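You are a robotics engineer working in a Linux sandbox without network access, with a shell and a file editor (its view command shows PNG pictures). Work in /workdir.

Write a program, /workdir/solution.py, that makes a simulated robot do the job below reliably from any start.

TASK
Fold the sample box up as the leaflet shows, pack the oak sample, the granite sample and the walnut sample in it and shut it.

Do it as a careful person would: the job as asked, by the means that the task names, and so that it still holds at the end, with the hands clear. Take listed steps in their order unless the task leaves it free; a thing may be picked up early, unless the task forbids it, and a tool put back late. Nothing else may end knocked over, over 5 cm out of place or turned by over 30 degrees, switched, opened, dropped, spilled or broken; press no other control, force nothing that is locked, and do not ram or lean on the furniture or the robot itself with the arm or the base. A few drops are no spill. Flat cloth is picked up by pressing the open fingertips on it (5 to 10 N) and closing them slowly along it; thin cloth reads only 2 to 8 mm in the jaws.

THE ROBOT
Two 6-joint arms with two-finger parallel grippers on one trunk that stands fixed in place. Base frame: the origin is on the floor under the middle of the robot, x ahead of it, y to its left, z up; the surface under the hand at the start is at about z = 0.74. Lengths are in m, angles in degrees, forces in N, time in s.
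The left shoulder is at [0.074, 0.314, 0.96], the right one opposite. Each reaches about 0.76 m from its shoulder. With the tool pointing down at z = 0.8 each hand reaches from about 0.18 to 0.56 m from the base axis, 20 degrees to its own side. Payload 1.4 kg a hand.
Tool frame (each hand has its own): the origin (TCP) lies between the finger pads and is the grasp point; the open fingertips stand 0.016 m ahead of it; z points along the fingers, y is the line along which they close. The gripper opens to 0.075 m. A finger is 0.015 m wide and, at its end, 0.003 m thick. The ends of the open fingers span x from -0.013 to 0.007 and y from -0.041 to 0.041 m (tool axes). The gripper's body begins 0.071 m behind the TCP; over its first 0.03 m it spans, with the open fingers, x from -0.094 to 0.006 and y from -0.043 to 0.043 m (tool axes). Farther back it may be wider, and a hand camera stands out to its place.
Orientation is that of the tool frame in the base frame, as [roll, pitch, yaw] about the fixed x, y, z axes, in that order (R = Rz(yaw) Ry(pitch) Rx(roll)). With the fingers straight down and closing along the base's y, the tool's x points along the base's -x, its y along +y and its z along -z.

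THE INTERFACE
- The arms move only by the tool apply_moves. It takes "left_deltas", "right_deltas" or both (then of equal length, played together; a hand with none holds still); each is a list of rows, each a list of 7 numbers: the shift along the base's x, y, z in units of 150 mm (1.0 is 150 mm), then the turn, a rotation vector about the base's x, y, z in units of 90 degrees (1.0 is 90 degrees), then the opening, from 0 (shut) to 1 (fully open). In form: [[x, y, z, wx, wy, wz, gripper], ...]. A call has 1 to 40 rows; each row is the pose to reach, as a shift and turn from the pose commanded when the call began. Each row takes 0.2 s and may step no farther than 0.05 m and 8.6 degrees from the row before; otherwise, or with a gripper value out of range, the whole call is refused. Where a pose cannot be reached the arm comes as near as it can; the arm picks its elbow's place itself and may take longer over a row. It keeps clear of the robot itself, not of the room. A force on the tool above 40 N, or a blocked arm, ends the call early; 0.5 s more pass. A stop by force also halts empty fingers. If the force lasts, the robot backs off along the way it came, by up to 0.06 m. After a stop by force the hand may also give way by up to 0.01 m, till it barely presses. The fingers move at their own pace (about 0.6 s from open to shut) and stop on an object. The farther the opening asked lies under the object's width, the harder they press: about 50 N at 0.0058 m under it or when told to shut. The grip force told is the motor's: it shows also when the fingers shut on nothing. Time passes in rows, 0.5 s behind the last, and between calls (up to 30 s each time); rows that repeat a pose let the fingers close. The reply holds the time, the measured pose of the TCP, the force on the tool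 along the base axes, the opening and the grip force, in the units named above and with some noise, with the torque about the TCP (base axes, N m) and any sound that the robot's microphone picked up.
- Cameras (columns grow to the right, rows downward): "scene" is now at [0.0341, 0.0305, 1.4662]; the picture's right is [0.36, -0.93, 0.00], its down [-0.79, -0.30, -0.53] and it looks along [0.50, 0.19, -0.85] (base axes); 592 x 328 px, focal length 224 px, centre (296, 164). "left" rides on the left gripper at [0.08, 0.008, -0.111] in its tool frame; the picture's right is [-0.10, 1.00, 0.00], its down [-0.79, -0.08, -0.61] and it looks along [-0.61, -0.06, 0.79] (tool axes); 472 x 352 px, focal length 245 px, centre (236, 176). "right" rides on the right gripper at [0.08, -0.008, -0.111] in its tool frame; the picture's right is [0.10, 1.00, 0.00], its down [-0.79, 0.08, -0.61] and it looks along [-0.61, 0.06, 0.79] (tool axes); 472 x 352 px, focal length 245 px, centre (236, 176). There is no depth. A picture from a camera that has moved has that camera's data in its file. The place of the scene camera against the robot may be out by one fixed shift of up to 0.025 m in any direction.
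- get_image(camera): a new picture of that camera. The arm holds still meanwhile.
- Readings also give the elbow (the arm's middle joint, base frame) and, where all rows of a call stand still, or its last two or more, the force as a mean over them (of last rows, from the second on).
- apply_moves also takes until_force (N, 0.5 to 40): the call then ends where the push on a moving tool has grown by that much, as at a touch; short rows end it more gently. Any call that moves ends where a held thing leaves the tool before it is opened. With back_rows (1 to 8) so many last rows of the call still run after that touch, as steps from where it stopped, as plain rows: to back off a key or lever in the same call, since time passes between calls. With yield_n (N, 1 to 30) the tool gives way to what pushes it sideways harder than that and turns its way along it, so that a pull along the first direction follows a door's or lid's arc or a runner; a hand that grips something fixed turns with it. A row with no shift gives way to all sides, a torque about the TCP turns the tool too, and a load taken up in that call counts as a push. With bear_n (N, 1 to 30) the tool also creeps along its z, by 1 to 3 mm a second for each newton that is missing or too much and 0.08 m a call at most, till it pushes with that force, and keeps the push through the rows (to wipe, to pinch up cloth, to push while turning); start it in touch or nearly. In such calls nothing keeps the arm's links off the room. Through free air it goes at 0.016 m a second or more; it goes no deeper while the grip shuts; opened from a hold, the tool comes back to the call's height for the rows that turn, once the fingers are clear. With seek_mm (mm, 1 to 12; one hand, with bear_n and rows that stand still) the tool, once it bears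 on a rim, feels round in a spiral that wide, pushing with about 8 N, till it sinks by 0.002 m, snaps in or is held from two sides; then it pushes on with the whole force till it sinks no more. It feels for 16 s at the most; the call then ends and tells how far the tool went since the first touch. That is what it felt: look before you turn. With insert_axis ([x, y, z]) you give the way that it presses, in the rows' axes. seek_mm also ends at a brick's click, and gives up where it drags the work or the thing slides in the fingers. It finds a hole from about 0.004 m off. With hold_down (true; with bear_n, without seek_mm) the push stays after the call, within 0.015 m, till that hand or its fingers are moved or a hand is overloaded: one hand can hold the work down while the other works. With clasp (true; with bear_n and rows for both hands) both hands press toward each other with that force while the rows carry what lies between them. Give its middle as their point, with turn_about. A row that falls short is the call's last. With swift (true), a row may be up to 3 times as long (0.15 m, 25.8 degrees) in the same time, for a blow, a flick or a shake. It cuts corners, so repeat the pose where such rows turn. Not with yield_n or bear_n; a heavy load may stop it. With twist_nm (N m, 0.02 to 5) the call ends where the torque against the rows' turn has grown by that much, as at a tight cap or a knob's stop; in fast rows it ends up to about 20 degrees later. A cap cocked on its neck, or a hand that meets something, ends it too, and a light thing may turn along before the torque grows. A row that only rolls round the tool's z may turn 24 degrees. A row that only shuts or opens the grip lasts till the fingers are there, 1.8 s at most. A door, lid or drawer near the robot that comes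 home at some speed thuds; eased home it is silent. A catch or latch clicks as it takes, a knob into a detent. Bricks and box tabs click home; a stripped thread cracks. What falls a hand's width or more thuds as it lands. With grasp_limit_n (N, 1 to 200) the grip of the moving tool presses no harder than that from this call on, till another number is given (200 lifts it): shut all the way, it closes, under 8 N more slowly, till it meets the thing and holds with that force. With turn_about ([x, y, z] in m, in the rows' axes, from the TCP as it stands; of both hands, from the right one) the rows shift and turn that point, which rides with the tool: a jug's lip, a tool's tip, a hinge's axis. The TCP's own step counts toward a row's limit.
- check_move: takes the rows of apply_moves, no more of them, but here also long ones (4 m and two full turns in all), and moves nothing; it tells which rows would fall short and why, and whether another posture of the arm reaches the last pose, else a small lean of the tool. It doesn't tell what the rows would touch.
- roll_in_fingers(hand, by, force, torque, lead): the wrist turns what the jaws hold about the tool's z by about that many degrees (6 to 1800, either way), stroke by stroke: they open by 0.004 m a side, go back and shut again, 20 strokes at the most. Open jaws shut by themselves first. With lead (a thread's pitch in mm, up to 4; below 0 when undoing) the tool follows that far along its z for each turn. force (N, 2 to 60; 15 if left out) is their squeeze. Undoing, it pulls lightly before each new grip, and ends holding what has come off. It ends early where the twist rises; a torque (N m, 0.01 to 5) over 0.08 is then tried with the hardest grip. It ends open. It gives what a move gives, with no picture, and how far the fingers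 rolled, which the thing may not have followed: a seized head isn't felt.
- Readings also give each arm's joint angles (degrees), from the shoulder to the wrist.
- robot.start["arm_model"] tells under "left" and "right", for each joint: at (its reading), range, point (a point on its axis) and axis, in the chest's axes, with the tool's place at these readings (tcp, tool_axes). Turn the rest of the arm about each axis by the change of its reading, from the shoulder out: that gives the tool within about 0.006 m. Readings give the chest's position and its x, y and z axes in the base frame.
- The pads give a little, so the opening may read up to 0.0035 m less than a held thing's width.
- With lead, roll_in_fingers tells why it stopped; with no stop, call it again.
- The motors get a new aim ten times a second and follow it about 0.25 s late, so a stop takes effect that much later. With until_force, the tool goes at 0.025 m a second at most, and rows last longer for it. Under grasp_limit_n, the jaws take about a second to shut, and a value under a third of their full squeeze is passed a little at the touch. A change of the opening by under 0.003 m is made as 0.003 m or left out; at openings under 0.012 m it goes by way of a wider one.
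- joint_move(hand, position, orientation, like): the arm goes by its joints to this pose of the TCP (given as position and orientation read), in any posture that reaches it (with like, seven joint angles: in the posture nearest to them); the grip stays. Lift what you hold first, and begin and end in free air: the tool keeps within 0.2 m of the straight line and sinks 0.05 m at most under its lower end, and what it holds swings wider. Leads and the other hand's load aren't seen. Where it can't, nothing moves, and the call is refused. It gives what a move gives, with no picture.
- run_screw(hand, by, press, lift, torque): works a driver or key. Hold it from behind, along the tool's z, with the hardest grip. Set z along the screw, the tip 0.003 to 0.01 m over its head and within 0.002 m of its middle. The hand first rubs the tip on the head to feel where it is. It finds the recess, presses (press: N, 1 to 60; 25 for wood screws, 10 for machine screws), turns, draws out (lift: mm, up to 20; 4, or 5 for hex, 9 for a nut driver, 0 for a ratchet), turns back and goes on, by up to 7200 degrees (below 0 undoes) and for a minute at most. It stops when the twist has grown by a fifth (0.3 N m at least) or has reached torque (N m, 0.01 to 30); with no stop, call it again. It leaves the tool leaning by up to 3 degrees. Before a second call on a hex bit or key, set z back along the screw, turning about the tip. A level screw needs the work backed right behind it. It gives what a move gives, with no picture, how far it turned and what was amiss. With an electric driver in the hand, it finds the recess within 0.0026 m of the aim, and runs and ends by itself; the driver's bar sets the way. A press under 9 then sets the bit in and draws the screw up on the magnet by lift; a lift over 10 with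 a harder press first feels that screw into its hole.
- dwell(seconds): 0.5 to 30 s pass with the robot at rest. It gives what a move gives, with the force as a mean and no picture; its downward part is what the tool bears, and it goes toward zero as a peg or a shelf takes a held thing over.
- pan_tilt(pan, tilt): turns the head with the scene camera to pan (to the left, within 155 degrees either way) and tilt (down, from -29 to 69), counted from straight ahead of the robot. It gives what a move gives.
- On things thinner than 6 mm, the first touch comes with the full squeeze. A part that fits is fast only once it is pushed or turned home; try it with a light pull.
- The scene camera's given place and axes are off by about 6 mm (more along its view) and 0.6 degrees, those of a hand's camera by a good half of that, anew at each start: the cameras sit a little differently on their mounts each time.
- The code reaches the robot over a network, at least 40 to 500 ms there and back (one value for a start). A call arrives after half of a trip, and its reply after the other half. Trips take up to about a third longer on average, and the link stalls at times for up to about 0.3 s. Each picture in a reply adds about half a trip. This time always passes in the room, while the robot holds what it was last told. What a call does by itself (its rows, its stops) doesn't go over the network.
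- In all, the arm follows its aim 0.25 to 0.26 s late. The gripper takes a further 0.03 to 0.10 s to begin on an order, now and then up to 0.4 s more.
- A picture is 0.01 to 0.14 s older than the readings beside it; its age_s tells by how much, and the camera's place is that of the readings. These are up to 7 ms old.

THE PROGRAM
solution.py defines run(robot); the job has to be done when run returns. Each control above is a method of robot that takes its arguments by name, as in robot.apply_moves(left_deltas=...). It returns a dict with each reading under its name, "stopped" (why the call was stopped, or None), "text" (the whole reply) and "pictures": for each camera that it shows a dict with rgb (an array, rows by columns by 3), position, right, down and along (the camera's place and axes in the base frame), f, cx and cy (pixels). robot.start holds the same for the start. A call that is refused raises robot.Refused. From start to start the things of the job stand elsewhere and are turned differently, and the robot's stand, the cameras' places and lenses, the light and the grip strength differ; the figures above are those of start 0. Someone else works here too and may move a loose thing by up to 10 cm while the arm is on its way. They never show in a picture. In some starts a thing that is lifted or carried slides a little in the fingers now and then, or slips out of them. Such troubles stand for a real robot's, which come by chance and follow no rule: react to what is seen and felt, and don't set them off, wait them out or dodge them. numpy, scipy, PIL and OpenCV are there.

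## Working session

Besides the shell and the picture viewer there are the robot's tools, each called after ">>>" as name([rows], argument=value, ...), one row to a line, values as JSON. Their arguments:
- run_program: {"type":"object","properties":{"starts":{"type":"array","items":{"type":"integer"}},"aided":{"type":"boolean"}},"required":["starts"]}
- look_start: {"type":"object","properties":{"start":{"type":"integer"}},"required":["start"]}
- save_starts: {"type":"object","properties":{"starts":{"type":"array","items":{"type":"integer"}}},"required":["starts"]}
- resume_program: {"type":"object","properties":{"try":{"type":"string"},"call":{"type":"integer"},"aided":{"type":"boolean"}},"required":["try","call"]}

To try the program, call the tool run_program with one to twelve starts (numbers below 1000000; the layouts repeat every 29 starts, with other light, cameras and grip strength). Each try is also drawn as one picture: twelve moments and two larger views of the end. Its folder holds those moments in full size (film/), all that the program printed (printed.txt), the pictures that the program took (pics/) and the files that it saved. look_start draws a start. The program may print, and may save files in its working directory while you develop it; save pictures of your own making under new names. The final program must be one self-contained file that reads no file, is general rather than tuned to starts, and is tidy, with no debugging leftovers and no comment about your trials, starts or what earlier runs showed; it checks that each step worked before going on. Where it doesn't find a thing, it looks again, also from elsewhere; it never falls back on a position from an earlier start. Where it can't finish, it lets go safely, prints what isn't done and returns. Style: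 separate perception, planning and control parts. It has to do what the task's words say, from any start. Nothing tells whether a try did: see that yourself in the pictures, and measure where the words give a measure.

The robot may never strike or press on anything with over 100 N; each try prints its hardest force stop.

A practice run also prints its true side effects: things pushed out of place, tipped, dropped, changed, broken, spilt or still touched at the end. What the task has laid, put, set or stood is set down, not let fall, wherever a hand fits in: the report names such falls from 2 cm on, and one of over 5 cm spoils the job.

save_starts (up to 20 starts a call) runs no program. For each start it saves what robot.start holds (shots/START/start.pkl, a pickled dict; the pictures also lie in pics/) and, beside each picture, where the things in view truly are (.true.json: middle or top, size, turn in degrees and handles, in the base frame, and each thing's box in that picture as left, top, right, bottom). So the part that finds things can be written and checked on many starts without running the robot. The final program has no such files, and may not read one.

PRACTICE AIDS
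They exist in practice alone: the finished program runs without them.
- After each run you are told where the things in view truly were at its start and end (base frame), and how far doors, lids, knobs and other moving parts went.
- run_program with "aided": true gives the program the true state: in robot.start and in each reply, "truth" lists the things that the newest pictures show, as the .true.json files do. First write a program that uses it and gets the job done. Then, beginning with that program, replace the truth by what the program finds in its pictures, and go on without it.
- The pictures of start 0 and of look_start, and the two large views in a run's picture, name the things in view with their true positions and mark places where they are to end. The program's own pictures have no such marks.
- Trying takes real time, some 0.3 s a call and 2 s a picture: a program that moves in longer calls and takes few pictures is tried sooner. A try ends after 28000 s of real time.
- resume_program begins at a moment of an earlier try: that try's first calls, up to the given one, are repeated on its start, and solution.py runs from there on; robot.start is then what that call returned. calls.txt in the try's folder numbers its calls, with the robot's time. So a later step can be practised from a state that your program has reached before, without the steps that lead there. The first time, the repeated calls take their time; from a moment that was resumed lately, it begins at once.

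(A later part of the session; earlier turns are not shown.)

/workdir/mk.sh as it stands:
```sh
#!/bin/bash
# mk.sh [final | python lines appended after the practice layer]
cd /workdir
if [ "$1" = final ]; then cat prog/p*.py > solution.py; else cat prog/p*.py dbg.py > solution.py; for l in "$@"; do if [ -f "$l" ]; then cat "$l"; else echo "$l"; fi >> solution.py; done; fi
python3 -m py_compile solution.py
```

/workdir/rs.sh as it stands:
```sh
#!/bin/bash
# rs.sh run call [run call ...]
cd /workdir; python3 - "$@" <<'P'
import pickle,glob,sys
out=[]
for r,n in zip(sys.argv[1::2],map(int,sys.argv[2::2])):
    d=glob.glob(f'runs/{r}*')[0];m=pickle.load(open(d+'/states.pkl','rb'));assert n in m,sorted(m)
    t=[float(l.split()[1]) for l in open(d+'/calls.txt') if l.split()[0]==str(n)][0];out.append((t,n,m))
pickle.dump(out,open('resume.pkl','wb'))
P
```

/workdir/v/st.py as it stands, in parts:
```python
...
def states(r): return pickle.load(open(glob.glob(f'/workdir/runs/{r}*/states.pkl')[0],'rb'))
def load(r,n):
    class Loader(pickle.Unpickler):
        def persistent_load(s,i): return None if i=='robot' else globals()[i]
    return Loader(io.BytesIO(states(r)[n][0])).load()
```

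```bash
cd /workdir && cat prog/p5_ctl.py prog/p3_samples.py; ls runs | tail -25
```

```text
# ---------------------------------------------------------------------------------------------
# Control
# ---------------------------------------------------------------------------------------------

STIFFNESS = np.array([80, 80, 80, 11, 11, 10])
FRICTION_LAG = np.radians([0.3, 0.7, 0.5, 0.4, 0.55, 0.45])
MOST_GIVE = 90
Row = namedtuple('Row', 'command aim q way')


class Halted(Trouble):
    """A move has ended early."""


def bridge(command, row):
    """The rows that lead from a command to a row, none of them too long."""
    count = int(np.ceil(max(1, *np.divide(apart(row.command, command), (48, 8.4)))))
    return [row._replace(command=blend(command, row.command, (k + 1) / count)) for k in range(count)]


class Arm:
    """Turns aims into commands that allow for the arm's offsets, softness and friction."""

    def __init__(self, name, start):
        self.name = name
        chest = from_axes(start['chest position'], start['chest axes'])
        self.nominal = self.chain = Chain(start['arm_model'][name], chest)
        self.mount, self.bias, self.squeeze, self.adrift = None, np.zeros(6), HARDEST, False
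        self.read(start)
        self.last = Row(self.told, Aim(self.T, self.width), self.q, np.zeros(6))

    def read(self, reply):
        def reading(name):
            return np.array(reply[f'{self.name}_{name}'])

        R = Rotation.from_euler('xyz', reading('orientation'), degrees=True).as_matrix()
        self.told = pose(reading('position'), R)
        self.load = np.r_[reading('ft_force'), reading('wrist_torque')]
        self.width = 1000 * float(reading('gripper_width'))
        self.q = self.nominal.solve(self.told, np.radians(reading('joint angles'))[JOINTS])[0]
        self.T, self.J, self.joints = self.chain.forward(self.q)

    def laden(self):
        """Whether the jaws are shut on something as wide as a sample."""
        return self.last.aim.width == 0 and abs(self.width - SAMPLE_SIZE[1]) < 6

    def correct(self, offsets):
        self.chain, self.mount = self.nominal.corrected(offsets), nudge(offsets[12:])
        self.T, self.J, self.joints = self.chain.forward(self.q)
        aim = self.last.aim._replace(T=self.chain.forward(self.last.q)[0])
        self.last = self.last._replace(aim=aim)

    def lose_track(self, stopped):
        """Starts anew from the readings, after a move that has not gone as commanded."""
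        sprung = self.nominal.forward(self.q - self.J.T @ self.load / STIFFNESS)[0]
        self.last = Row(self.told if stopped else sprung, Aim(self.T, self.last.aim.width), self.q,
                        self.last.way)
        self.adrift = True

    def rejoin(self, rows):
        """After a stop, the way back to rows that were meant to be played."""
        self.last = self.last._replace(command=self.told)
        return bridge(self.told, rows[0]) + rows[1:]

    def regain_track(self):
        """At rest in free air, tells the true command from how far the tool is off its aim."""
        wanted, command = self.nominal.forward(self.last.q)[0], self.last.command
        R = self.told[:3, :3] @ wanted[:3, :3].T @ command[:3, :3]
        command = pose(command[:3, 3] + self.told[:3, 3] - wanted[:3, 3], R)
        self.last, self.adrift = self.last._replace(command=command), False

    def bend(self, aim, q):
        """How far the joints give under an aim's load."""
        return self.chain.forward(q)[1].T @ np.r_[aim.force, aim.torque] / STIFFNESS

    def bearable(self, aims):
        """Eases the loads of a stroke that would end with its command far beyond the tool."""
        q = self.chain.solve(aims[-1].T, self.last.q)[0]
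        give = apart(self.chain.forward(q + self.bend(aims[-1], q))[0], aims[-1].T)[0]
        return [loaded(aim, MOST_GIVE / max(give, MOST_GIVE)) for aim in aims]

    def rows_to(self, before, aim, q):
        way = np.clip(before.way + 3 * (q - before.q) / FRICTION_LAG, -1, 1)
        joints = q + self.bias + way * FRICTION_LAG + self.bend(aim, q)
        command = self.nominal.forward(np.clip(joints, *(self.chain.range + [0.005, -0.005]).T))[0]
        return bridge(before.command, Row(command, aim, q, way))

    def straight_rows(self, aims, step, after=None):
        rows = [after or self.last]
        for aim in aims:
            start = rows[-1].aim
            sizes = (*apart(aim.T, start.T), np.linalg.norm(aim.force - start.force))
            count = int(np.ceil(max(1, *np.divide(sizes, (step, min(7, 0.4 * step + 2), 6))) - 1e-6))
            for s in np.arange(1, count + 1) / count:
                between = Aim(blend(start.T, aim.T, s),
                              *(a + s * (b - a) for a, b in zip(start[1:], aim[1:])))
                q, reached = self.chain.solve(between.T, rows[-1].q)
                if not reached:
                    raise Halted(f'the {self.name} hand cannot follow its path')
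                rows += self.rows_to(rows[-1], between, q)
        return rows[1:]

    def swing_rows(self, aim, after):
        goal, reached = self.chain.search(aim.T, after.q)
        if not reached:
            raise Halted(f'the {self.name} hand cannot get there')
        way = [self.chain.forward(q)[0] for q in np.linspace(after.q, goal, 9)]
        pace = np.max([np.divide(apart(A, B), (44, 7.6)) for A, B in zip(way, way[1:])])
        count, rows = int(8 * pace) + 1, [after]
        for s in np.arange(1, count + 1) / count:
            q, width = after.q + s * (goal - after.q), ramp(s, [0.2, 0.8], [after.aim.width, aim.width])
            rows += self.rows_to(rows[-1], Aim(self.chain.forward(q)[0], width), q)
        return rows[1:]

    def route_rows(self, aim, height):
        """The way to an aim on which the fingertips pass everything so high over the table."""
        self.bias = np.zeros(6)
        rows = self.straight_rows([aloft(self.chain, self.last.q, self.last.aim, height)], 40)
        rows += self.swing_rows(aloft(self.chain, rows[-1].q, aim, height), rows[-1])
        return rows + self.straight_rows([aim], 15, rows[-1])

    def trim(self):
        """At rest in free air, learns how far the arm is still off its aim."""
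        self.bias = self.bias + self.last.q - self.q

    def deltas(self, rows):
        sent, turned, out = self.last.command, np.zeros(3), []
        for row in rows:
            short = unspin(row.command[:3, :3] @ sent[:3, :3].T)
            long = short - 2 * np.pi * unit(short + 1e-9)
            turned = min((short, long), key=lambda way: np.linalg.norm(way - turned))
            out.append(np.r_[(row.command - sent)[:3, 3] / 0.15, turned / (np.pi / 2),
                             np.clip(row.aim.width / OPEN, 0, 1)].tolist())
        return out


class Rig:
    """The robot's two arms, its cameras and its microphone."""

    def __init__(self, robot):
        self.robot = robot
        self.arms = self.left, self.right = Arm('left', robot.start), Arm('right', robot.start)
        self.greys, self.head_error, self.sounds = {}, None, ''

    def call(self, control, **arguments):
        try:
            reply = getattr(self.robot, control)(**arguments)
        except self.robot.Refused as refusal:
            raise Halted(str(refusal)) from None
        if 'left_position' in reply:
            for arm in self.arms:
                arm.read(reply)
        self.sounds += ''.join(line for line in reply['text'].splitlines() if 'heard' in line)
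        return reply

    def picture(self, arm=None):
        """A picture from the camera on an arm, or from the one on the head."""
        camera = arm.name if arm else 'scene'
        picture = Picture(self.call('get_image', camera=camera)['pictures'][camera],
                          self.greys.get(camera))
        self.greys[camera] = picture.grey
        if arm:
            picture.q, picture.mount = arm.q, inverse(arm.told) @ picture.T
            picture.T = arm.T @ picture.mount @ (np.eye(4) if arm.mount is None else arm.mount)
        elif self.head_error is None:
            picture.spread = np.array([15] * 3 + [0.5] * 3)
        else:
            picture.correct(self.head_error)
        for other in self.arms:
            hulls = hand_hulls(other.T, other.width)
            for hull in hulls + ([] if other is arm else link_hulls(other.T, other.joints)):
                picture.cover(picture.free, hull, 0, 8 if other.mount is None else 3)
        return picture

    def play(self, rows, hold=1, squeeze=HARDEST):
        """Plays rows for one arm or both, and holds the last one."""
        count = max(map(len, rows.values())) + hold
        rows = {arm: own + own[-1:] * (count - len(own)) for arm, own in rows.items()}
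        for first in range(0, count, 40):
            part = {arm: own[first:first + 40] for arm, own in rows.items()}
            arguments = {f'{arm.name}_deltas': arm.deltas(own) for arm, own in part.items()}
            if any(arm.squeeze != squeeze for arm in part):
                arguments['grasp_limit_n'] = squeeze
            reply = self.call('apply_moves', **arguments)
            for arm, own in part.items():
                arm.last, arm.squeeze = own[-1], squeeze
            if reply['stopped']:
                return self.recover(reply, {arm: own[first:] for arm, own in rows.items()}, squeeze)
            for arm in part:
                if f'{arm.name} hand out of reach' in reply['text']:
                    arm.lose_track(False)
                    raise Halted('a hand has fallen short')

    def recover(self, reply, rows, squeeze):
        """A stop slackens both arms. The idle one takes up its hold again, and the other goes on
        if all that has happened is that its half-open jaws have lost touch with a flap."""
        number = int((re.findall(r'in row (\d+)', reply['text']) or [40])[0])
        rows = {arm: own[min(number, len(own)) - 1:] for arm, own in rows.items()}
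        idle = {arm: arm.rejoin([arm.last]) for arm in self.arms if arm not in rows}
        if 'left the tool' in reply['stopped'] and any(own[0].aim.width for own in rows.values()):
            return self.play({**idle, **{arm: arm.rejoin(rows[arm]) for arm in rows}}, 0, squeeze)
        for arm in rows:
            arm.last = rows[arm][0]
            arm.lose_track(True)
        if idle:
            self.play(idle)
        raise Halted(reply['stopped'])

    def move(self, paths, step=25, hold=1, squeeze=HARDEST):
        rows = {arm: arm.straight_rows(arm.bearable(aims), step) for arm, aims in paths.items()}
        self.play(rows, hold, squeeze)

    def clear(self, arm, plan, height):
        """Whether the robot finds that a plan's commands keep clear of its body and its other arm."""
        rows = arm.route_rows(plan[0].aims[0], height)
        some = list(np.linspace(0, len(rows) - 1, 8))
        for stroke in plan:
            rows += arm.straight_rows([loaded(aim, 1.25) for aim in stroke.aims], 40, rows[-1])
            some.append(len(rows) - 1)
        some += list(np.linspace(some[7], some[-1], 40 - len(some)))
        deltas = arm.deltas([rows[i] for i in sorted(set(map(round, some)))])
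        return 'fall short' not in self.call('check_move', **{f'{arm.name}_deltas': deltas})['text']

    def choose(self, arm, plans, height=0):
        """The first plan that the arm can get to and carry out."""
        for plan in plans:
            if within_reach(arm.chain, arm.last.q, plan) and self.clear(arm, plan, height):
                return plan
        raise Trouble(f'the {arm.name} hand cannot get there')

    def perform(self, arm, plan):
        for stroke in plan:
            if stroke.aims:
                self.move({arm: stroke.aims}, stroke.step, stroke.hold, stroke.squeeze)
            if stroke.exact:
                self.insist(arm)

    def perform_together(self, plans):
        for strokes in zip(*plans.values()):
            self.move({arm: stroke.aims for arm, stroke in zip(plans, strokes) if stroke.aims}, 10, 2)

    def insist(self, arm):
        """Pushes and presses harder till the tool is at its aim, or deeper."""
        for tries in (3, 2, 1, 0):
            aim = arm.last.aim
            miss = np.minimum(1000 * (aim.T - arm.T)[:3, 3], [np.inf, np.inf, 0])
            force = aim.force + [0.4, 0.4, 1.2] * miss
            if not tries or np.linalg.norm(miss) < 3.5 or np.linalg.norm(force) > 28:
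                break
            self.move({arm: [aim._replace(force=force)]}, hold=2, squeeze=arm.squeeze)
        if np.linalg.norm(miss) > 12:
            raise Halted('the hand is held up')

    def travel(self, arm, aim, height=0):
        self.play({arm: arm.route_rows(aim, height)}, 1 + 2 * arm.adrift)
        if arm.adrift:
            arm.regain_track()
            self.move({arm: [aim]})

    def park(self, arm, height):
        if apart(arm.last.aim.T, PARK[arm.name])[0] > 20:
            self.travel(arm, Aim(PARK[arm.name], arm.last.aim.width), height)

    def back_off(self, arm):
        """Opens the jaws a little and draws the hand out upward."""
        T, width = arm.last.aim.T, min(arm.width + 20, OPEN)
        self.move({arm: [Aim(T, width)]}, hold=3)
        ways = (Aim(tilted(arm.chain, up(T, 55), deg), width) for deg in (0, 8, -8, 16, 24))
        self.perform(arm, self.choose(arm, ([Stroke([way], 12)] for way in ways)))


# --- the samples ---

GRAIN = np.array([0.05, 0.03, 0.012])[:, None, None] ** 2


def rise(value, low, high):
    return np.clip((value - low) / (high - low), 0, 1)


def looks(picture):
    """For each pixel: its brightness, its warmth, how speckled it is and whether it is in view."""
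    specks = cv2.blur(np.abs(picture.light - cv2.medianBlur(picture.light, 5)), (3, 3))
    return np.dstack([picture.light, picture.warm, np.minimum(specks, 0.05), picture.free])


class Patches:
    """The looks of rectangles in a level plane, placed at each point of a square grid."""

    def __init__(self, picture, image, plane, grid):
        self.step, self.count = 1000 * (grid[1] - grid[0]), len(grid)
        self.margin = round(46 / self.step)
        wide = span(0, grid[-1] + self.margin * self.step / 1000, self.step / 1000)
        self.sums = np.array(cv2.integral2(picture.overhead(image, wide, wide, plane)), 'f8')

    def __call__(self, *limits):
        """Their means and variances."""
        x0, x1, y0, y1 = np.round(np.array(limits) / self.step + self.margin + 0.5).astype(int)
        strip = self.sums[:, x1:x1 + self.count] - self.sums[:, x0:x0 + self.count]
        total = strip[:, :, y1:y1 + self.count] - strip[:, :, y0:y0 + self.count]
        mean, square = (total / ((x1 - x0) * (y1 - y0))).transpose(0, 3, 1, 2)
        return mean, square - mean ** 2

    def contrast(self, inside, outside):
        """From 0 to 1, how clearly two rectangles differ."""
        (inner, noise), (outer, more) = self(*inside), self(*outside)
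        step = ((inner - outer)[:3] ** 2 / ((noise + more)[:3] + GRAIN)).sum(0)
        return step / (step + 2.5) * (np.minimum(inner[3], outer[3]) > 0.9)

    def edge(self, axis, sign):
        """How clearly an edge of a sample's face shows. Shade may lie on one half of it."""
        at, half = sign * SAMPLE_SIZE[axis] / 2, SAMPLE_SIZE[1 - axis] / 2 - 3
        strips = [np.ravel([across, along][::1 - 2 * axis]) for along in ((-half, 0), (0, half))
                  for across in ((at - 4, at), (at, at + 4))]
        return (self.contrast(*strips[:2]) + self.contrast(*strips[2:])) / 2


def stone_score(top):
    (_, warm, specks, _), noise = top(-35, 35, -22, 22)
    return (rise(specks, 0.012, 0.028) - rise(noise[1], 0.002, 0.014) - rise(warm, 0.15, 0.3) - 1) / 2


def wood_scores(top):
    """How much a face looks like labelled wood, and how surely that wood is dark.

    Shade does not change how a wood compares with its own label.
    """
    scores, dark = [], []
    for s in (1, -1):
        (_, warm, _, _), noise = top(*sorted((-33 * s, 12 * s)), -21, 21)
        label, beside = (top(*sorted(s * np.array(ends)), -16, 16)[0] for ends in ((20, 32), (3, 12)))
        labelled = rise(beside[1] - label[1], 0.08, 0.2) * rise(label[2], 0.006, 0.018)
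        plain = rise(warm, 0.1, 0.2) - rise(noise[0] / 12 + noise[1], 0.003, 0.025)
        scores.append((plain - 1) / 2 + (labelled - 1) / 4)
        dark.append(labelled * rise(label[0] - beside[0], 0.35, 0.5))
    return np.max(scores, 0), np.max(dark, 0)


def sample_scores(picture, image, kind, foot, grid):
    """How well stone, wood or oak fits the picture, at the points of a square grid about a pose."""
    top, bottom = (Patches(picture, image, up(foot, z), grid) for z in (SAMPLE_SIZE[2], 0))
    eye, outline = apply(inverse(foot), picture.T[:3, 3]), 0
    for axis, sign in itertools.product((0, 1), (1, -1)):
        flank = rise(sign * np.expand_dims(eye[axis] - grid, 1 - axis), 0.03, 0.1) / 2
        outline += (1 - flank) * top.edge(axis, sign) / 4
        if flank.any():
            outline += flank * bottom.edge(axis, sign) / 4
    if kind == 'stone':
        return outline + stone_score(top)
    wood, dark = wood_scores(top)
    return outline + wood - (kind == 'oak') * dark / 2


def match_sample(pictures, kind, near, reach, yaws, heights=(0,), pull=0.004):
    """The best place for a sample about a pose. pull is the price of each millimetre from it."""
    images, grid = [looks(p) for p in pictures], span(0, reach / 1000, min(reach / 20, 2.5) / 1000)
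    best = Sample(near, -np.inf)
    for yaw, height in itertools.product(yaws, heights):
        foot = near @ shift(z=height) @ turn(Z, yaw)
        scores = np.mean([sample_scores(picture, image, kind, foot, grid)
                          for picture, image in zip(pictures, images)], 0)
        scores -= pull * np.sqrt(1e6 * (grid[:, None] ** 2 + grid ** 2) + height ** 2 + yaw ** 2 / 4)
        i, j = np.unravel_index(scores.argmax(), scores.shape)
        if scores[i, j] > best.score:
            best = Sample(foot @ pose([grid[i], grid[j], 0]), scores[i, j])
    return best


def find_sample(picture, kind, point):
    """Searches widely about a point, taking the sample to lie as high as on the board."""
    near = up(on_table(*point[:2]), BOARD)
    return match_sample([picture], kind, near, 190, range(0, 180, 6), pull=0)

071_start2
072_start2
073_start2
074_start17
074_start5
075_start17
076_start17
077_start17
078_start17
079_start17
080_start1
080_start31
080_start40
080_start46
080_start51
080_start63
080_start72
080_start84
080_start87
080_start9
081_start1
081_start46
081_start63
081_start84
081_start9
```

```bash
cd /workdir && cat prog/p1_geo.py; python3 - <<'P'
import pickle,glob
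d=glob.glob('runs/079*')[0];m=pickle.load(open(d+'/states.pkl','rb'))
print([(k,v[1]['step']) for k,v in sorted(m.items())])
P
tail -3 runs/079*/calls.txt; cat runs/079*/printed.txt | tail
```

```text
"""Fold the sample box as its leaflet shows, pack the three samples in it and shut it.

Poses are 4 x 4 matrices in metres. Numbers written out are in millimetres, degrees and newtons.
The file has five parts: models, perception, planning, control and the job.
"""
import copy
import itertools
import re
from collections import namedtuple

import cv2
import numpy as np
from scipy.ndimage import map_coordinates
from scipy.optimize import least_squares
from scipy.spatial.transform import Rotation

X, Y, Z = np.eye(3)
TABLE = 0.74


class Trouble(Exception):
    """A step cannot be done."""


# ---------------------------------------------------------------------------------------------
# Models: poses, the box, the samples, the hand and the arm
# ---------------------------------------------------------------------------------------------

def unit(v):
    return np.asarray(v, float) / np.linalg.norm(v)


def sin(deg):
    return np.sin(np.radians(deg))


def cos(deg):
    return np.cos(np.radians(deg))


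def wrap(deg):
    return (deg + 180) % 360 - 180


def heading(v):
    return np.degrees(np.arctan2(v[1], v[0]))


def spin(vector):
    return cv2.Rodrigues(np.asarray(vector, float))[0]


def unspin(R):
    return Rotation.from_matrix(R[:3, :3]).as_rotvec()


def pose(p=(0, 0, 0), R=np.eye(3)):
    T = np.eye(4)
    T[:3, :3], T[:3, 3] = R, p
    return T


def from_axes(p, axes):
    return pose(p, Rotation.from_matrix(np.array(axes).T).as_matrix())


def shift(x=0, y=0, z=0):
    return pose(np.array([x, y, z]) / 1000)


def turn(axis, deg, about=(0, 0, 0)):
    R, centre = spin(unit(axis) * np.radians(deg)), np.array(about) / 1000
    return pose(centre - R @ centre, R)


def nudge(x):
    """A small change of pose: three shifts and three turns."""
    return pose(np.asarray(x[:3]) / 1000, spin(np.radians(x[3:])))


def offset(T):
    return np.r_[T[:3, 3] * 1000, np.degrees(unspin(T))]


def inverse(T):
    return pose(-T[:3, :3].T @ T[:3, 3], T[:3, :3].T)


def apply(T, points):
    return np.asarray(points) @ T[:3, :3].T + T[:3, 3]


def blend(A, B, s):
    R = spin(s * unspin(B[:3, :3] @ A[:3, :3].T)) @ A[:3, :3]
    return pose(A[:3, 3] + s * (B[:3, 3] - A[:3, 3]), R)


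def apart(A, B):
    """Distance and angle between two poses."""
    angle = np.degrees(np.linalg.norm(unspin(A[:3, :3] @ B[:3, :3].T)))
    return 1000 * np.linalg.norm(A[:3, 3] - B[:3, 3]), angle


def up(T, height):
    return shift(z=height) @ T


def on_table(x, y, yaw=0, z=TABLE):
    return pose([x, y, z]) @ turn(Z, yaw)


# The box frame lies on the table under the middle of the floor: x from the front wall to the
# back wall, y toward side +1. Outlines are those of the flat blank. The floor and the back wall
# both turn about the crease between them, so that either of the two may lie on the table.
Panel = namedtuple('Panel', 'parent about axis outline')
Box = namedtuple('Box', 'pose angles')
CARD = 3
WALL = 49
BACK_CREASE = (76.5, 0, 1.5)


def make_panels():
    def mirrored(*half):
        return list(half) + [(x, -y) for x, y in half[::-1]]

    panels = {
        'floor': Panel(None, BACK_CREASE, Y, mirrored((-76.5, 101.5), (76.5, 101.5))),
        'front': Panel('floor', (-76.5, 0, 1.5), Y, mirrored((-125.6, 101), (-76.5, 101))),
        'top': Panel('front', (-125.6, 0, 1.5), Y, mirrored((-132.4, 98.5), (-125.6, 98.5))),
        'inner': Panel('top', (-132.4, 0, 1.5), Y, mirrored((-180.3, 96), (-132.4, 98.5))),
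        'back': Panel(None, BACK_CREASE, -Y, mirrored((76.5, 100.5), (125.4, 100.5))),
        'lid': Panel('back', (125.4, 0, 1.5), -Y, mirrored((125.4, 97), (269.5, 97))),
        'tuck': Panel('lid', (269.5, 0, 1.5), -Y, mirrored((269.5, 91), (310, 79.5)))}
    for s in (1, -1):
        def sided(*points):
            return [(x, s * y) for x, y in points][::s]

        panels['side', s] = Panel('floor', (0, s * 101.5, 1.5), s * X, sided(
            (-73.2, 150.5), (73.2, 150.5), (73.2, 101.5), (-73.2, 101.5)))
        panels['front ear', s] = Panel(('side', s), (-73.2, 0, 1.5), Y, sided(
            (-133, 103), (-133, 139.5), (-114, 148.7), (-73.2, 148.7), (-73.2, 103)))
        panels['back ear', s] = Panel(('side', s), (73.2, 0, 1.5), -Y, sided(
            (73.2, 148), (111, 148), (130, 138.5), (130, 103), (73.2, 103)))
        panels['wing', s] = Panel('lid', (0, s * 97, 1.5), s * X, sided(
            (131, 97), (137, 111), (149, 123), (173, 137.3), (246, 137.3), (263, 97)))
    return panels


def lineage(name):
    return [] if name is None else [name] + lineage(PANELS[name].parent)


PANELS = make_panels()
NAMES = list(PANELS)
MOVES_WITH = np.array([[hinge in lineage(name) for hinge in NAMES] for name in NAMES])
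OUTLINES = [np.c_[p.outline, [CARD / 2] * len(p.outline)] / 1000 for p in PANELS.values()]


def bent(box, angles):
    return Box(box.pose, {**box.angles, **angles})


def frames(box):
    """For each panel, the pose that takes its points from the flat blank to where they are."""
    out = {None: box.pose}
    for name, p in PANELS.items():
        out[name] = out[p.parent] @ turn(p.axis, box.angles.get(name, 0), p.about)
    return np.array([out[name] for name in NAMES])


def frame(box, name):
    return frames(box)[NAMES.index(name)]


def corners(box):
    return [apply(T, outline) for T, outline in zip(frames(box), OUTLINES)]


# A sample's frame lies under its middle, with x along its length.
Sample = namedtuple('Sample', 'pose score')
MATERIAL = {'oak': 'wood', 'granite': 'stone', 'walnut': 'wood'}
SAMPLE_SIZE = np.array([75, 50, 19])
SAMPLE_CORNERS = SAMPLE_SIZE / 1000 * list(itertools.product((-0.5, 0.5), (-0.5, 0.5), (0, 1)))
BOARD = 9

DOWN = pose(R=np.diag([-1., 1, -1]))
TIP = 16
OPEN = 75
FINGER_ENDS = np.array([[5.4, 39.2, TIP], [5.4, -39.2, TIP]]) / 1000
# Outer corners of the camera and of the gripper's body, in the tool frame.
BULK = np.array([(x, s * y, z) for s in (1, -1) for x, y, z in
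                 ((97, 29, -98), (111, 29, -116), (12, 55, -71), (-94, 55, -71))]) / 1000


def hand_hulls(T, width):
    """Convex pieces that cover the fingers and the gripper's body."""
    slices = [(TIP, -5, 3), (0, -20, 6), (-52, -66, 22), (-72, -84, 22)]
    parts = [[(x, s * (width / 2 + y), z) for z, back, thick in piece for x in (7, back)
              for y in (0, thick)] for s in (1, -1) for piece in (slices[:2], slices[1:])]
    parts.append(list(itertools.product((-94, 12), (-62, 62), (-69, -100))))
    return [apply(T, np.array(part) / 1000) for part in parts]


def link_hulls(T, joints):
    """Convex pieces that cover the links and the hand's camera."""
    cube = np.array(list(itertools.product((-0.04, 0.04), repeat=3)))
    ends = [*joints[1:5], apply(T, [-0.044, 0, -0.1]), apply(T, [0.07, 0, -0.13])]
    return [np.r_[a + cube, b + cube] for a, b in zip(ends, ends[1:])]


JOINTS = [0, 1, 3, 4, 5, 6]


class Chain:
    """Kinematics of one arm, in the base frame; joint angles are in radians."""

    def __init__(self, model, chest):
        self.at = np.radians(model['at'])[JOINTS]
        self.range = np.radians(model['range'])[JOINTS]
        self.point = apply(chest, np.array(model['point'])[JOINTS])
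        self.axis = np.array([chest[:3, :3] @ unit(a) for a in np.array(model['axis'])[JOINTS]])
        self.tool = chest @ from_axes(model['tcp'], model['tool_axes'])

    def corrected(self, x):
        """The same arm with offsets x[:6] in its joints and x[6:12] in its stand."""
        stand = pose(self.point[0]) @ nudge(x[6:12]) @ pose(-self.point[0])
        chain = copy.copy(self)
        chain.at = self.at - np.radians(x[:6])
        chain.point = apply(stand, self.point)
        chain.axis = self.axis @ stand[:3, :3].T
        chain.tool = stand @ self.tool
        return chain

    def forward(self, q):
        """The tool's pose, its Jacobian and the places of the joints."""
        R, t, points, axes = np.eye(3), np.zeros(3), np.empty((6, 3)), np.empty((6, 3))
        for i in range(6):
            points[i], axes[i] = R @ self.point[i] + t, R @ self.axis[i]
            Ri = spin(self.axis[i] * (q[i] - self.at[i]))
            t, R = t + R @ (self.point[i] - Ri @ self.point[i]), R @ Ri
        T = pose(t, R) @ self.tool
        return T, np.r_[np.cross(axes, T[:3, 3] - points).T, axes.T], points

    def solve(self, T, q, room=0.0):
        """Joint angles near q for the pose T, so far from their stops, and whether they reach it."""
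        weight, limits = np.array([1, 1, 1, 0.2, 0.2, 0.2]), self.range + [room, -room]
        for _ in range(40):
            q = np.clip(q, *limits.T)
            now, J, _ = self.forward(q)
            miss = weight * np.r_[T[:3, 3] - now[:3, 3], unspin(T[:3, :3] @ now[:3, :3].T)]
            if np.linalg.norm(miss) < 1e-4:
                break
            J = weight[:, None] * J
            step = np.linalg.solve(J.T @ J + 1e-4 * np.eye(6), J.T @ miss)
            q = q + step * 0.35 / max(np.abs(step).max(), 0.35)
        return np.clip(q, *limits.T), np.linalg.norm(miss) < 0.002

    def search(self, T, q, room=0.0):
        """As solve, but also from other postures."""
        facing = heading(T[:3, 3] - 0.2 * T[:3, 2] - self.point[0])
        postures = ([20, 80, 70, 90, 0], [50, 60, 10, 90, 0], [20, 100, 40, 50, -60],
                    [20, 100, 40, 130, 60])
        for seed in [q] + [np.radians([facing, *rest]) for rest in postures]:
            q, reached = self.solve(T, seed, room)
            if reached:
                break
        return q, reached

    def bearing(self, T):
        return heading(T[:3, 3] - self.point[0])

    def inward(self, T):
        """The level direction from a pose to the shoulder."""
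        return unit((self.point[0] - T[:3, 3]) * [1, 1, 0])

    def spans(self, T):
        """A quick test of whether the wrist is near enough to the shoulder."""
        wrist = apply(T, [-0.044, 0, -0.24]) - self.point[0]
        return np.hypot(np.hypot(*wrist[:2]) - 0.02, wrist[2] - 0.041) < 0.506

    def follows(self, poses, q, room=0.05):
        """Whether the arm can go through these poses without changing its posture."""
        if not all(self.spans(T) for T in poses):
            return False
        q, reached = self.search(poses[0], q, room)
        for T in poses[1:]:
            if reached:
                q, reached = self.solve(T, q, room)
        return reached


[(0, 0), (27, 1), (42, 1), (57, 1), (72, 1), (89, 1), (105, 1), (120, 1), (135, 1), (150, 2), (165, 2), (180, 2), (195, 2), (211, 2), (226, 2), (241, 2), (256, 3), (273, 3), (299, 3), (320, 3), (335, 4), (356, 4), (375, 4), (400, 4), (431, 5), (450, 6), (471, 6), (491, 6), (506, 7), (529, 8), (544, 8), (559, 8), (575, 8), (590, 8), (605, 8), (620, 8), (635, 8), (651, 8), (666, 8), (681, 8), (696, 8), (711, 9), (732, 10)]
742 1221.0 s apply_moves
743 1221.1 s get_image
744 1225.1 s apply_moves
[343] says: stopped in row 13 (right hand): the held thing left the tool; the commanded pose is now the measured one
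[344] says: stopped in row 2 (right hand): the held thing left the tool; the commanded pose is now the measured one
[437] says: heard: click, click
[744] DONE
4@335 5@431 6@450 7@506 8@529 9@711 1022s
```

```bash
cd /workdir && ./rs.sh 079 732 074_start17 335 074_start5 517 && cat > exp/x5.py <<'P'
_run=run
def run(robot):
    global RETRY
    RETRY=robot.start['clock']==0
    _run(robot)
P
./mk.sh "PEEK=[13];LIMIT=[4200,900]" exp/x5.py
```

```text
(no output)
```

>>> resume_program(try="079_start17", call=732, aided=true)

```text
start 17: the program ran to its end; ended at 1346 s after 158 calls; force stops 0; side effects: sample walnut is still touched; picture: runs/082_start17/film.png
truly, at the start (base frame, m): sample box middle [0.45, -0.129, 0.741], turned -120.0 degrees; oak sample middle [0.626, 0.289, 0.758], turned 178.0 degrees; sample box inside top [0.452, -0.13, 0.743], turned -120.0 degrees; granite sample middle [0.622, 0.183, 0.758], turned 178.0 degrees; walnut sample middle [0.619, 0.077, 0.758], turned 178.0 degrees; sample box wall top middle [0.339, -0.064, 0.741], turned to -0.0 degrees (shut 90.0, open 0.0); sample box front wall middle [0.363, -0.078, 0.741], turned to -0.0 degrees (shut 90.0, open 0.0); sample box inner wall middle [0.315, -0.05, 0.741], turned to -0.0 degrees (shut 90.0, open 0.0); sample box right front ear middle [0.298, -0.186, 0.741], turned to -0.0 degrees (shut 90.0, open 0.0); sample box right side middle [0.387, -0.238, 0.741], turned to 0.0 degrees (shut 90.0, open 0.0); sample box left front ear middle [0.426, 0.031, 0.741], turned to -0.0 degrees (shut 90.0, open 0.0); orange work t-shirt middle [0.437, 0.223, 0.751], its own corners (two of the hem, then the upper outer ends) [[0.391, 0.38, 0.749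], [0.483, 0.38, 0.75], [0.537, 0.278, 0.75], [0.336, 0.278, 0.75]], the middle of its top edge [0.437, 0.406, 0.742], 28% lying open; sample box left side middle [0.514, -0.02, 0.741], turned to 0.0 degrees (shut 90.0, open 0.0); sample box back wall middle [0.538, -0.18, 0.741], turned to -0.0 degrees (shut 90.0, open 0.0); sample box right back ear middle [0.474, -0.289, 0.741], turned to 0.0 degrees (shut 90.0, open 0.0); sample box left back ear middle [0.601, -0.071, 0.741], turned to 0.0 degrees (shut 90.0, open 0.0)
truly, at the end (base frame, m): sample box middle [0.37, -0.164, 0.741], turned 0.0 degrees; oak sample middle [0.428, -0.145, 0.752], turned 5.0 degrees; sample box inside top [0.37, -0.162, 0.743], turned 0.0 degrees; granite sample middle [0.369, -0.173, 0.752], turned 179.0 degrees; walnut sample middle [0.281, 0.307, 0.978], turned -88.0 degrees; sample box wall top middle [0.37, -0.237, 0.791], turned to 88.1 degrees (shut 90.0, open 0.0); sample box inner wall middle [0.37, -0.233, 0.767], turned to 91.0 degrees (shut 90.0, open 0.0); sample box front wall middle [0.37, -0.241, 0.766], turned to 89.4 degrees (shut 90.0, open 0.0); sample box left front ear middle [0.297, -0.237, 0.766], turned to 89.6 degrees (shut 90.0, open 0.0); sample box left side middle [0.268, -0.164, 0.766], turned to 89.7 degrees (shut 90.0, open 0.0); sample box right side middle [0.471, -0.164, 0.766], turned to 89.9 degrees (shut 90.0, open 0.0); sample box left back ear middle [0.296, -0.089, 0.766], turned to 86.2 degrees (shut 90.0, open 0.0); sample box right back ear middle [0.444, -0.089, 0.766], turned to 86.3 degrees (shut 90.0, open 0.0); sample box lid flap middle [0.37, 0.067, 0.873], turned to 60.4 degrees (shut 90.0, open 0.0); sample box back wall middle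 [0.37, -0.067, 0.756], turned to 35.8 degrees (shut 90.0, open 0.0); orange work t-shirt middle [0.437, 0.223, 0.751], its own corners (two of the hem, then the upper outer ends) [[0.391, 0.38, 0.749], [0.483, 0.38, 0.75], [0.537, 0.278, 0.75], [0.336, 0.278, 0.75]], the middle of its top edge [0.437, 0.406, 0.742], 28% lying open
truly, parts that move: sample box wall top turns from 90 (shut) to 0 (open) degrees: -0 at the start, -0.9 to 98.5 on the way, 88.1 at the end; sample box front wall turns from 90 (shut) to 0 (open) degrees: -0 at the start, -0.1 to 109.7 on the way, 89.4 at the end; sample box inner wall turns from 90 (shut) to 0 (open) degrees: -0 at the start, -1 to 107.9 on the way, 91 at the end; sample box right front ear turns from 90 (shut) to 0 (open) degrees: -0 at the start, -0 to 145.6 on the way, 89.6 at the end; sample box right side turns from 90 (shut) to 0 (open) degrees: 0 at the start, 0 to 91.6 on the way, 89.9 at the end; sample box left front ear turns from 90 (shut) to 0 (open) degrees: -0 at the start, -0 to 144.7 on the way, 89.6 at the end; sample box left side turns from 90 (shut) to 0 (open) degrees: 0 at the start, 0 to 91.3 on the way, 89.7 at the end; sample box back wall turns from 90 (shut) to 0 (open) degrees: -0 at the start, -0.4 to 90.5 on the way, 35.8 at the end
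[890] TROUBLE the left hand cannot get there ['pack:1981', 'put_in:1966', 'approach:1703', 'choose:1567']
[890] GAVE UP in 12 the left hand cannot get there
10@732 11@757 12@782 1380s
```

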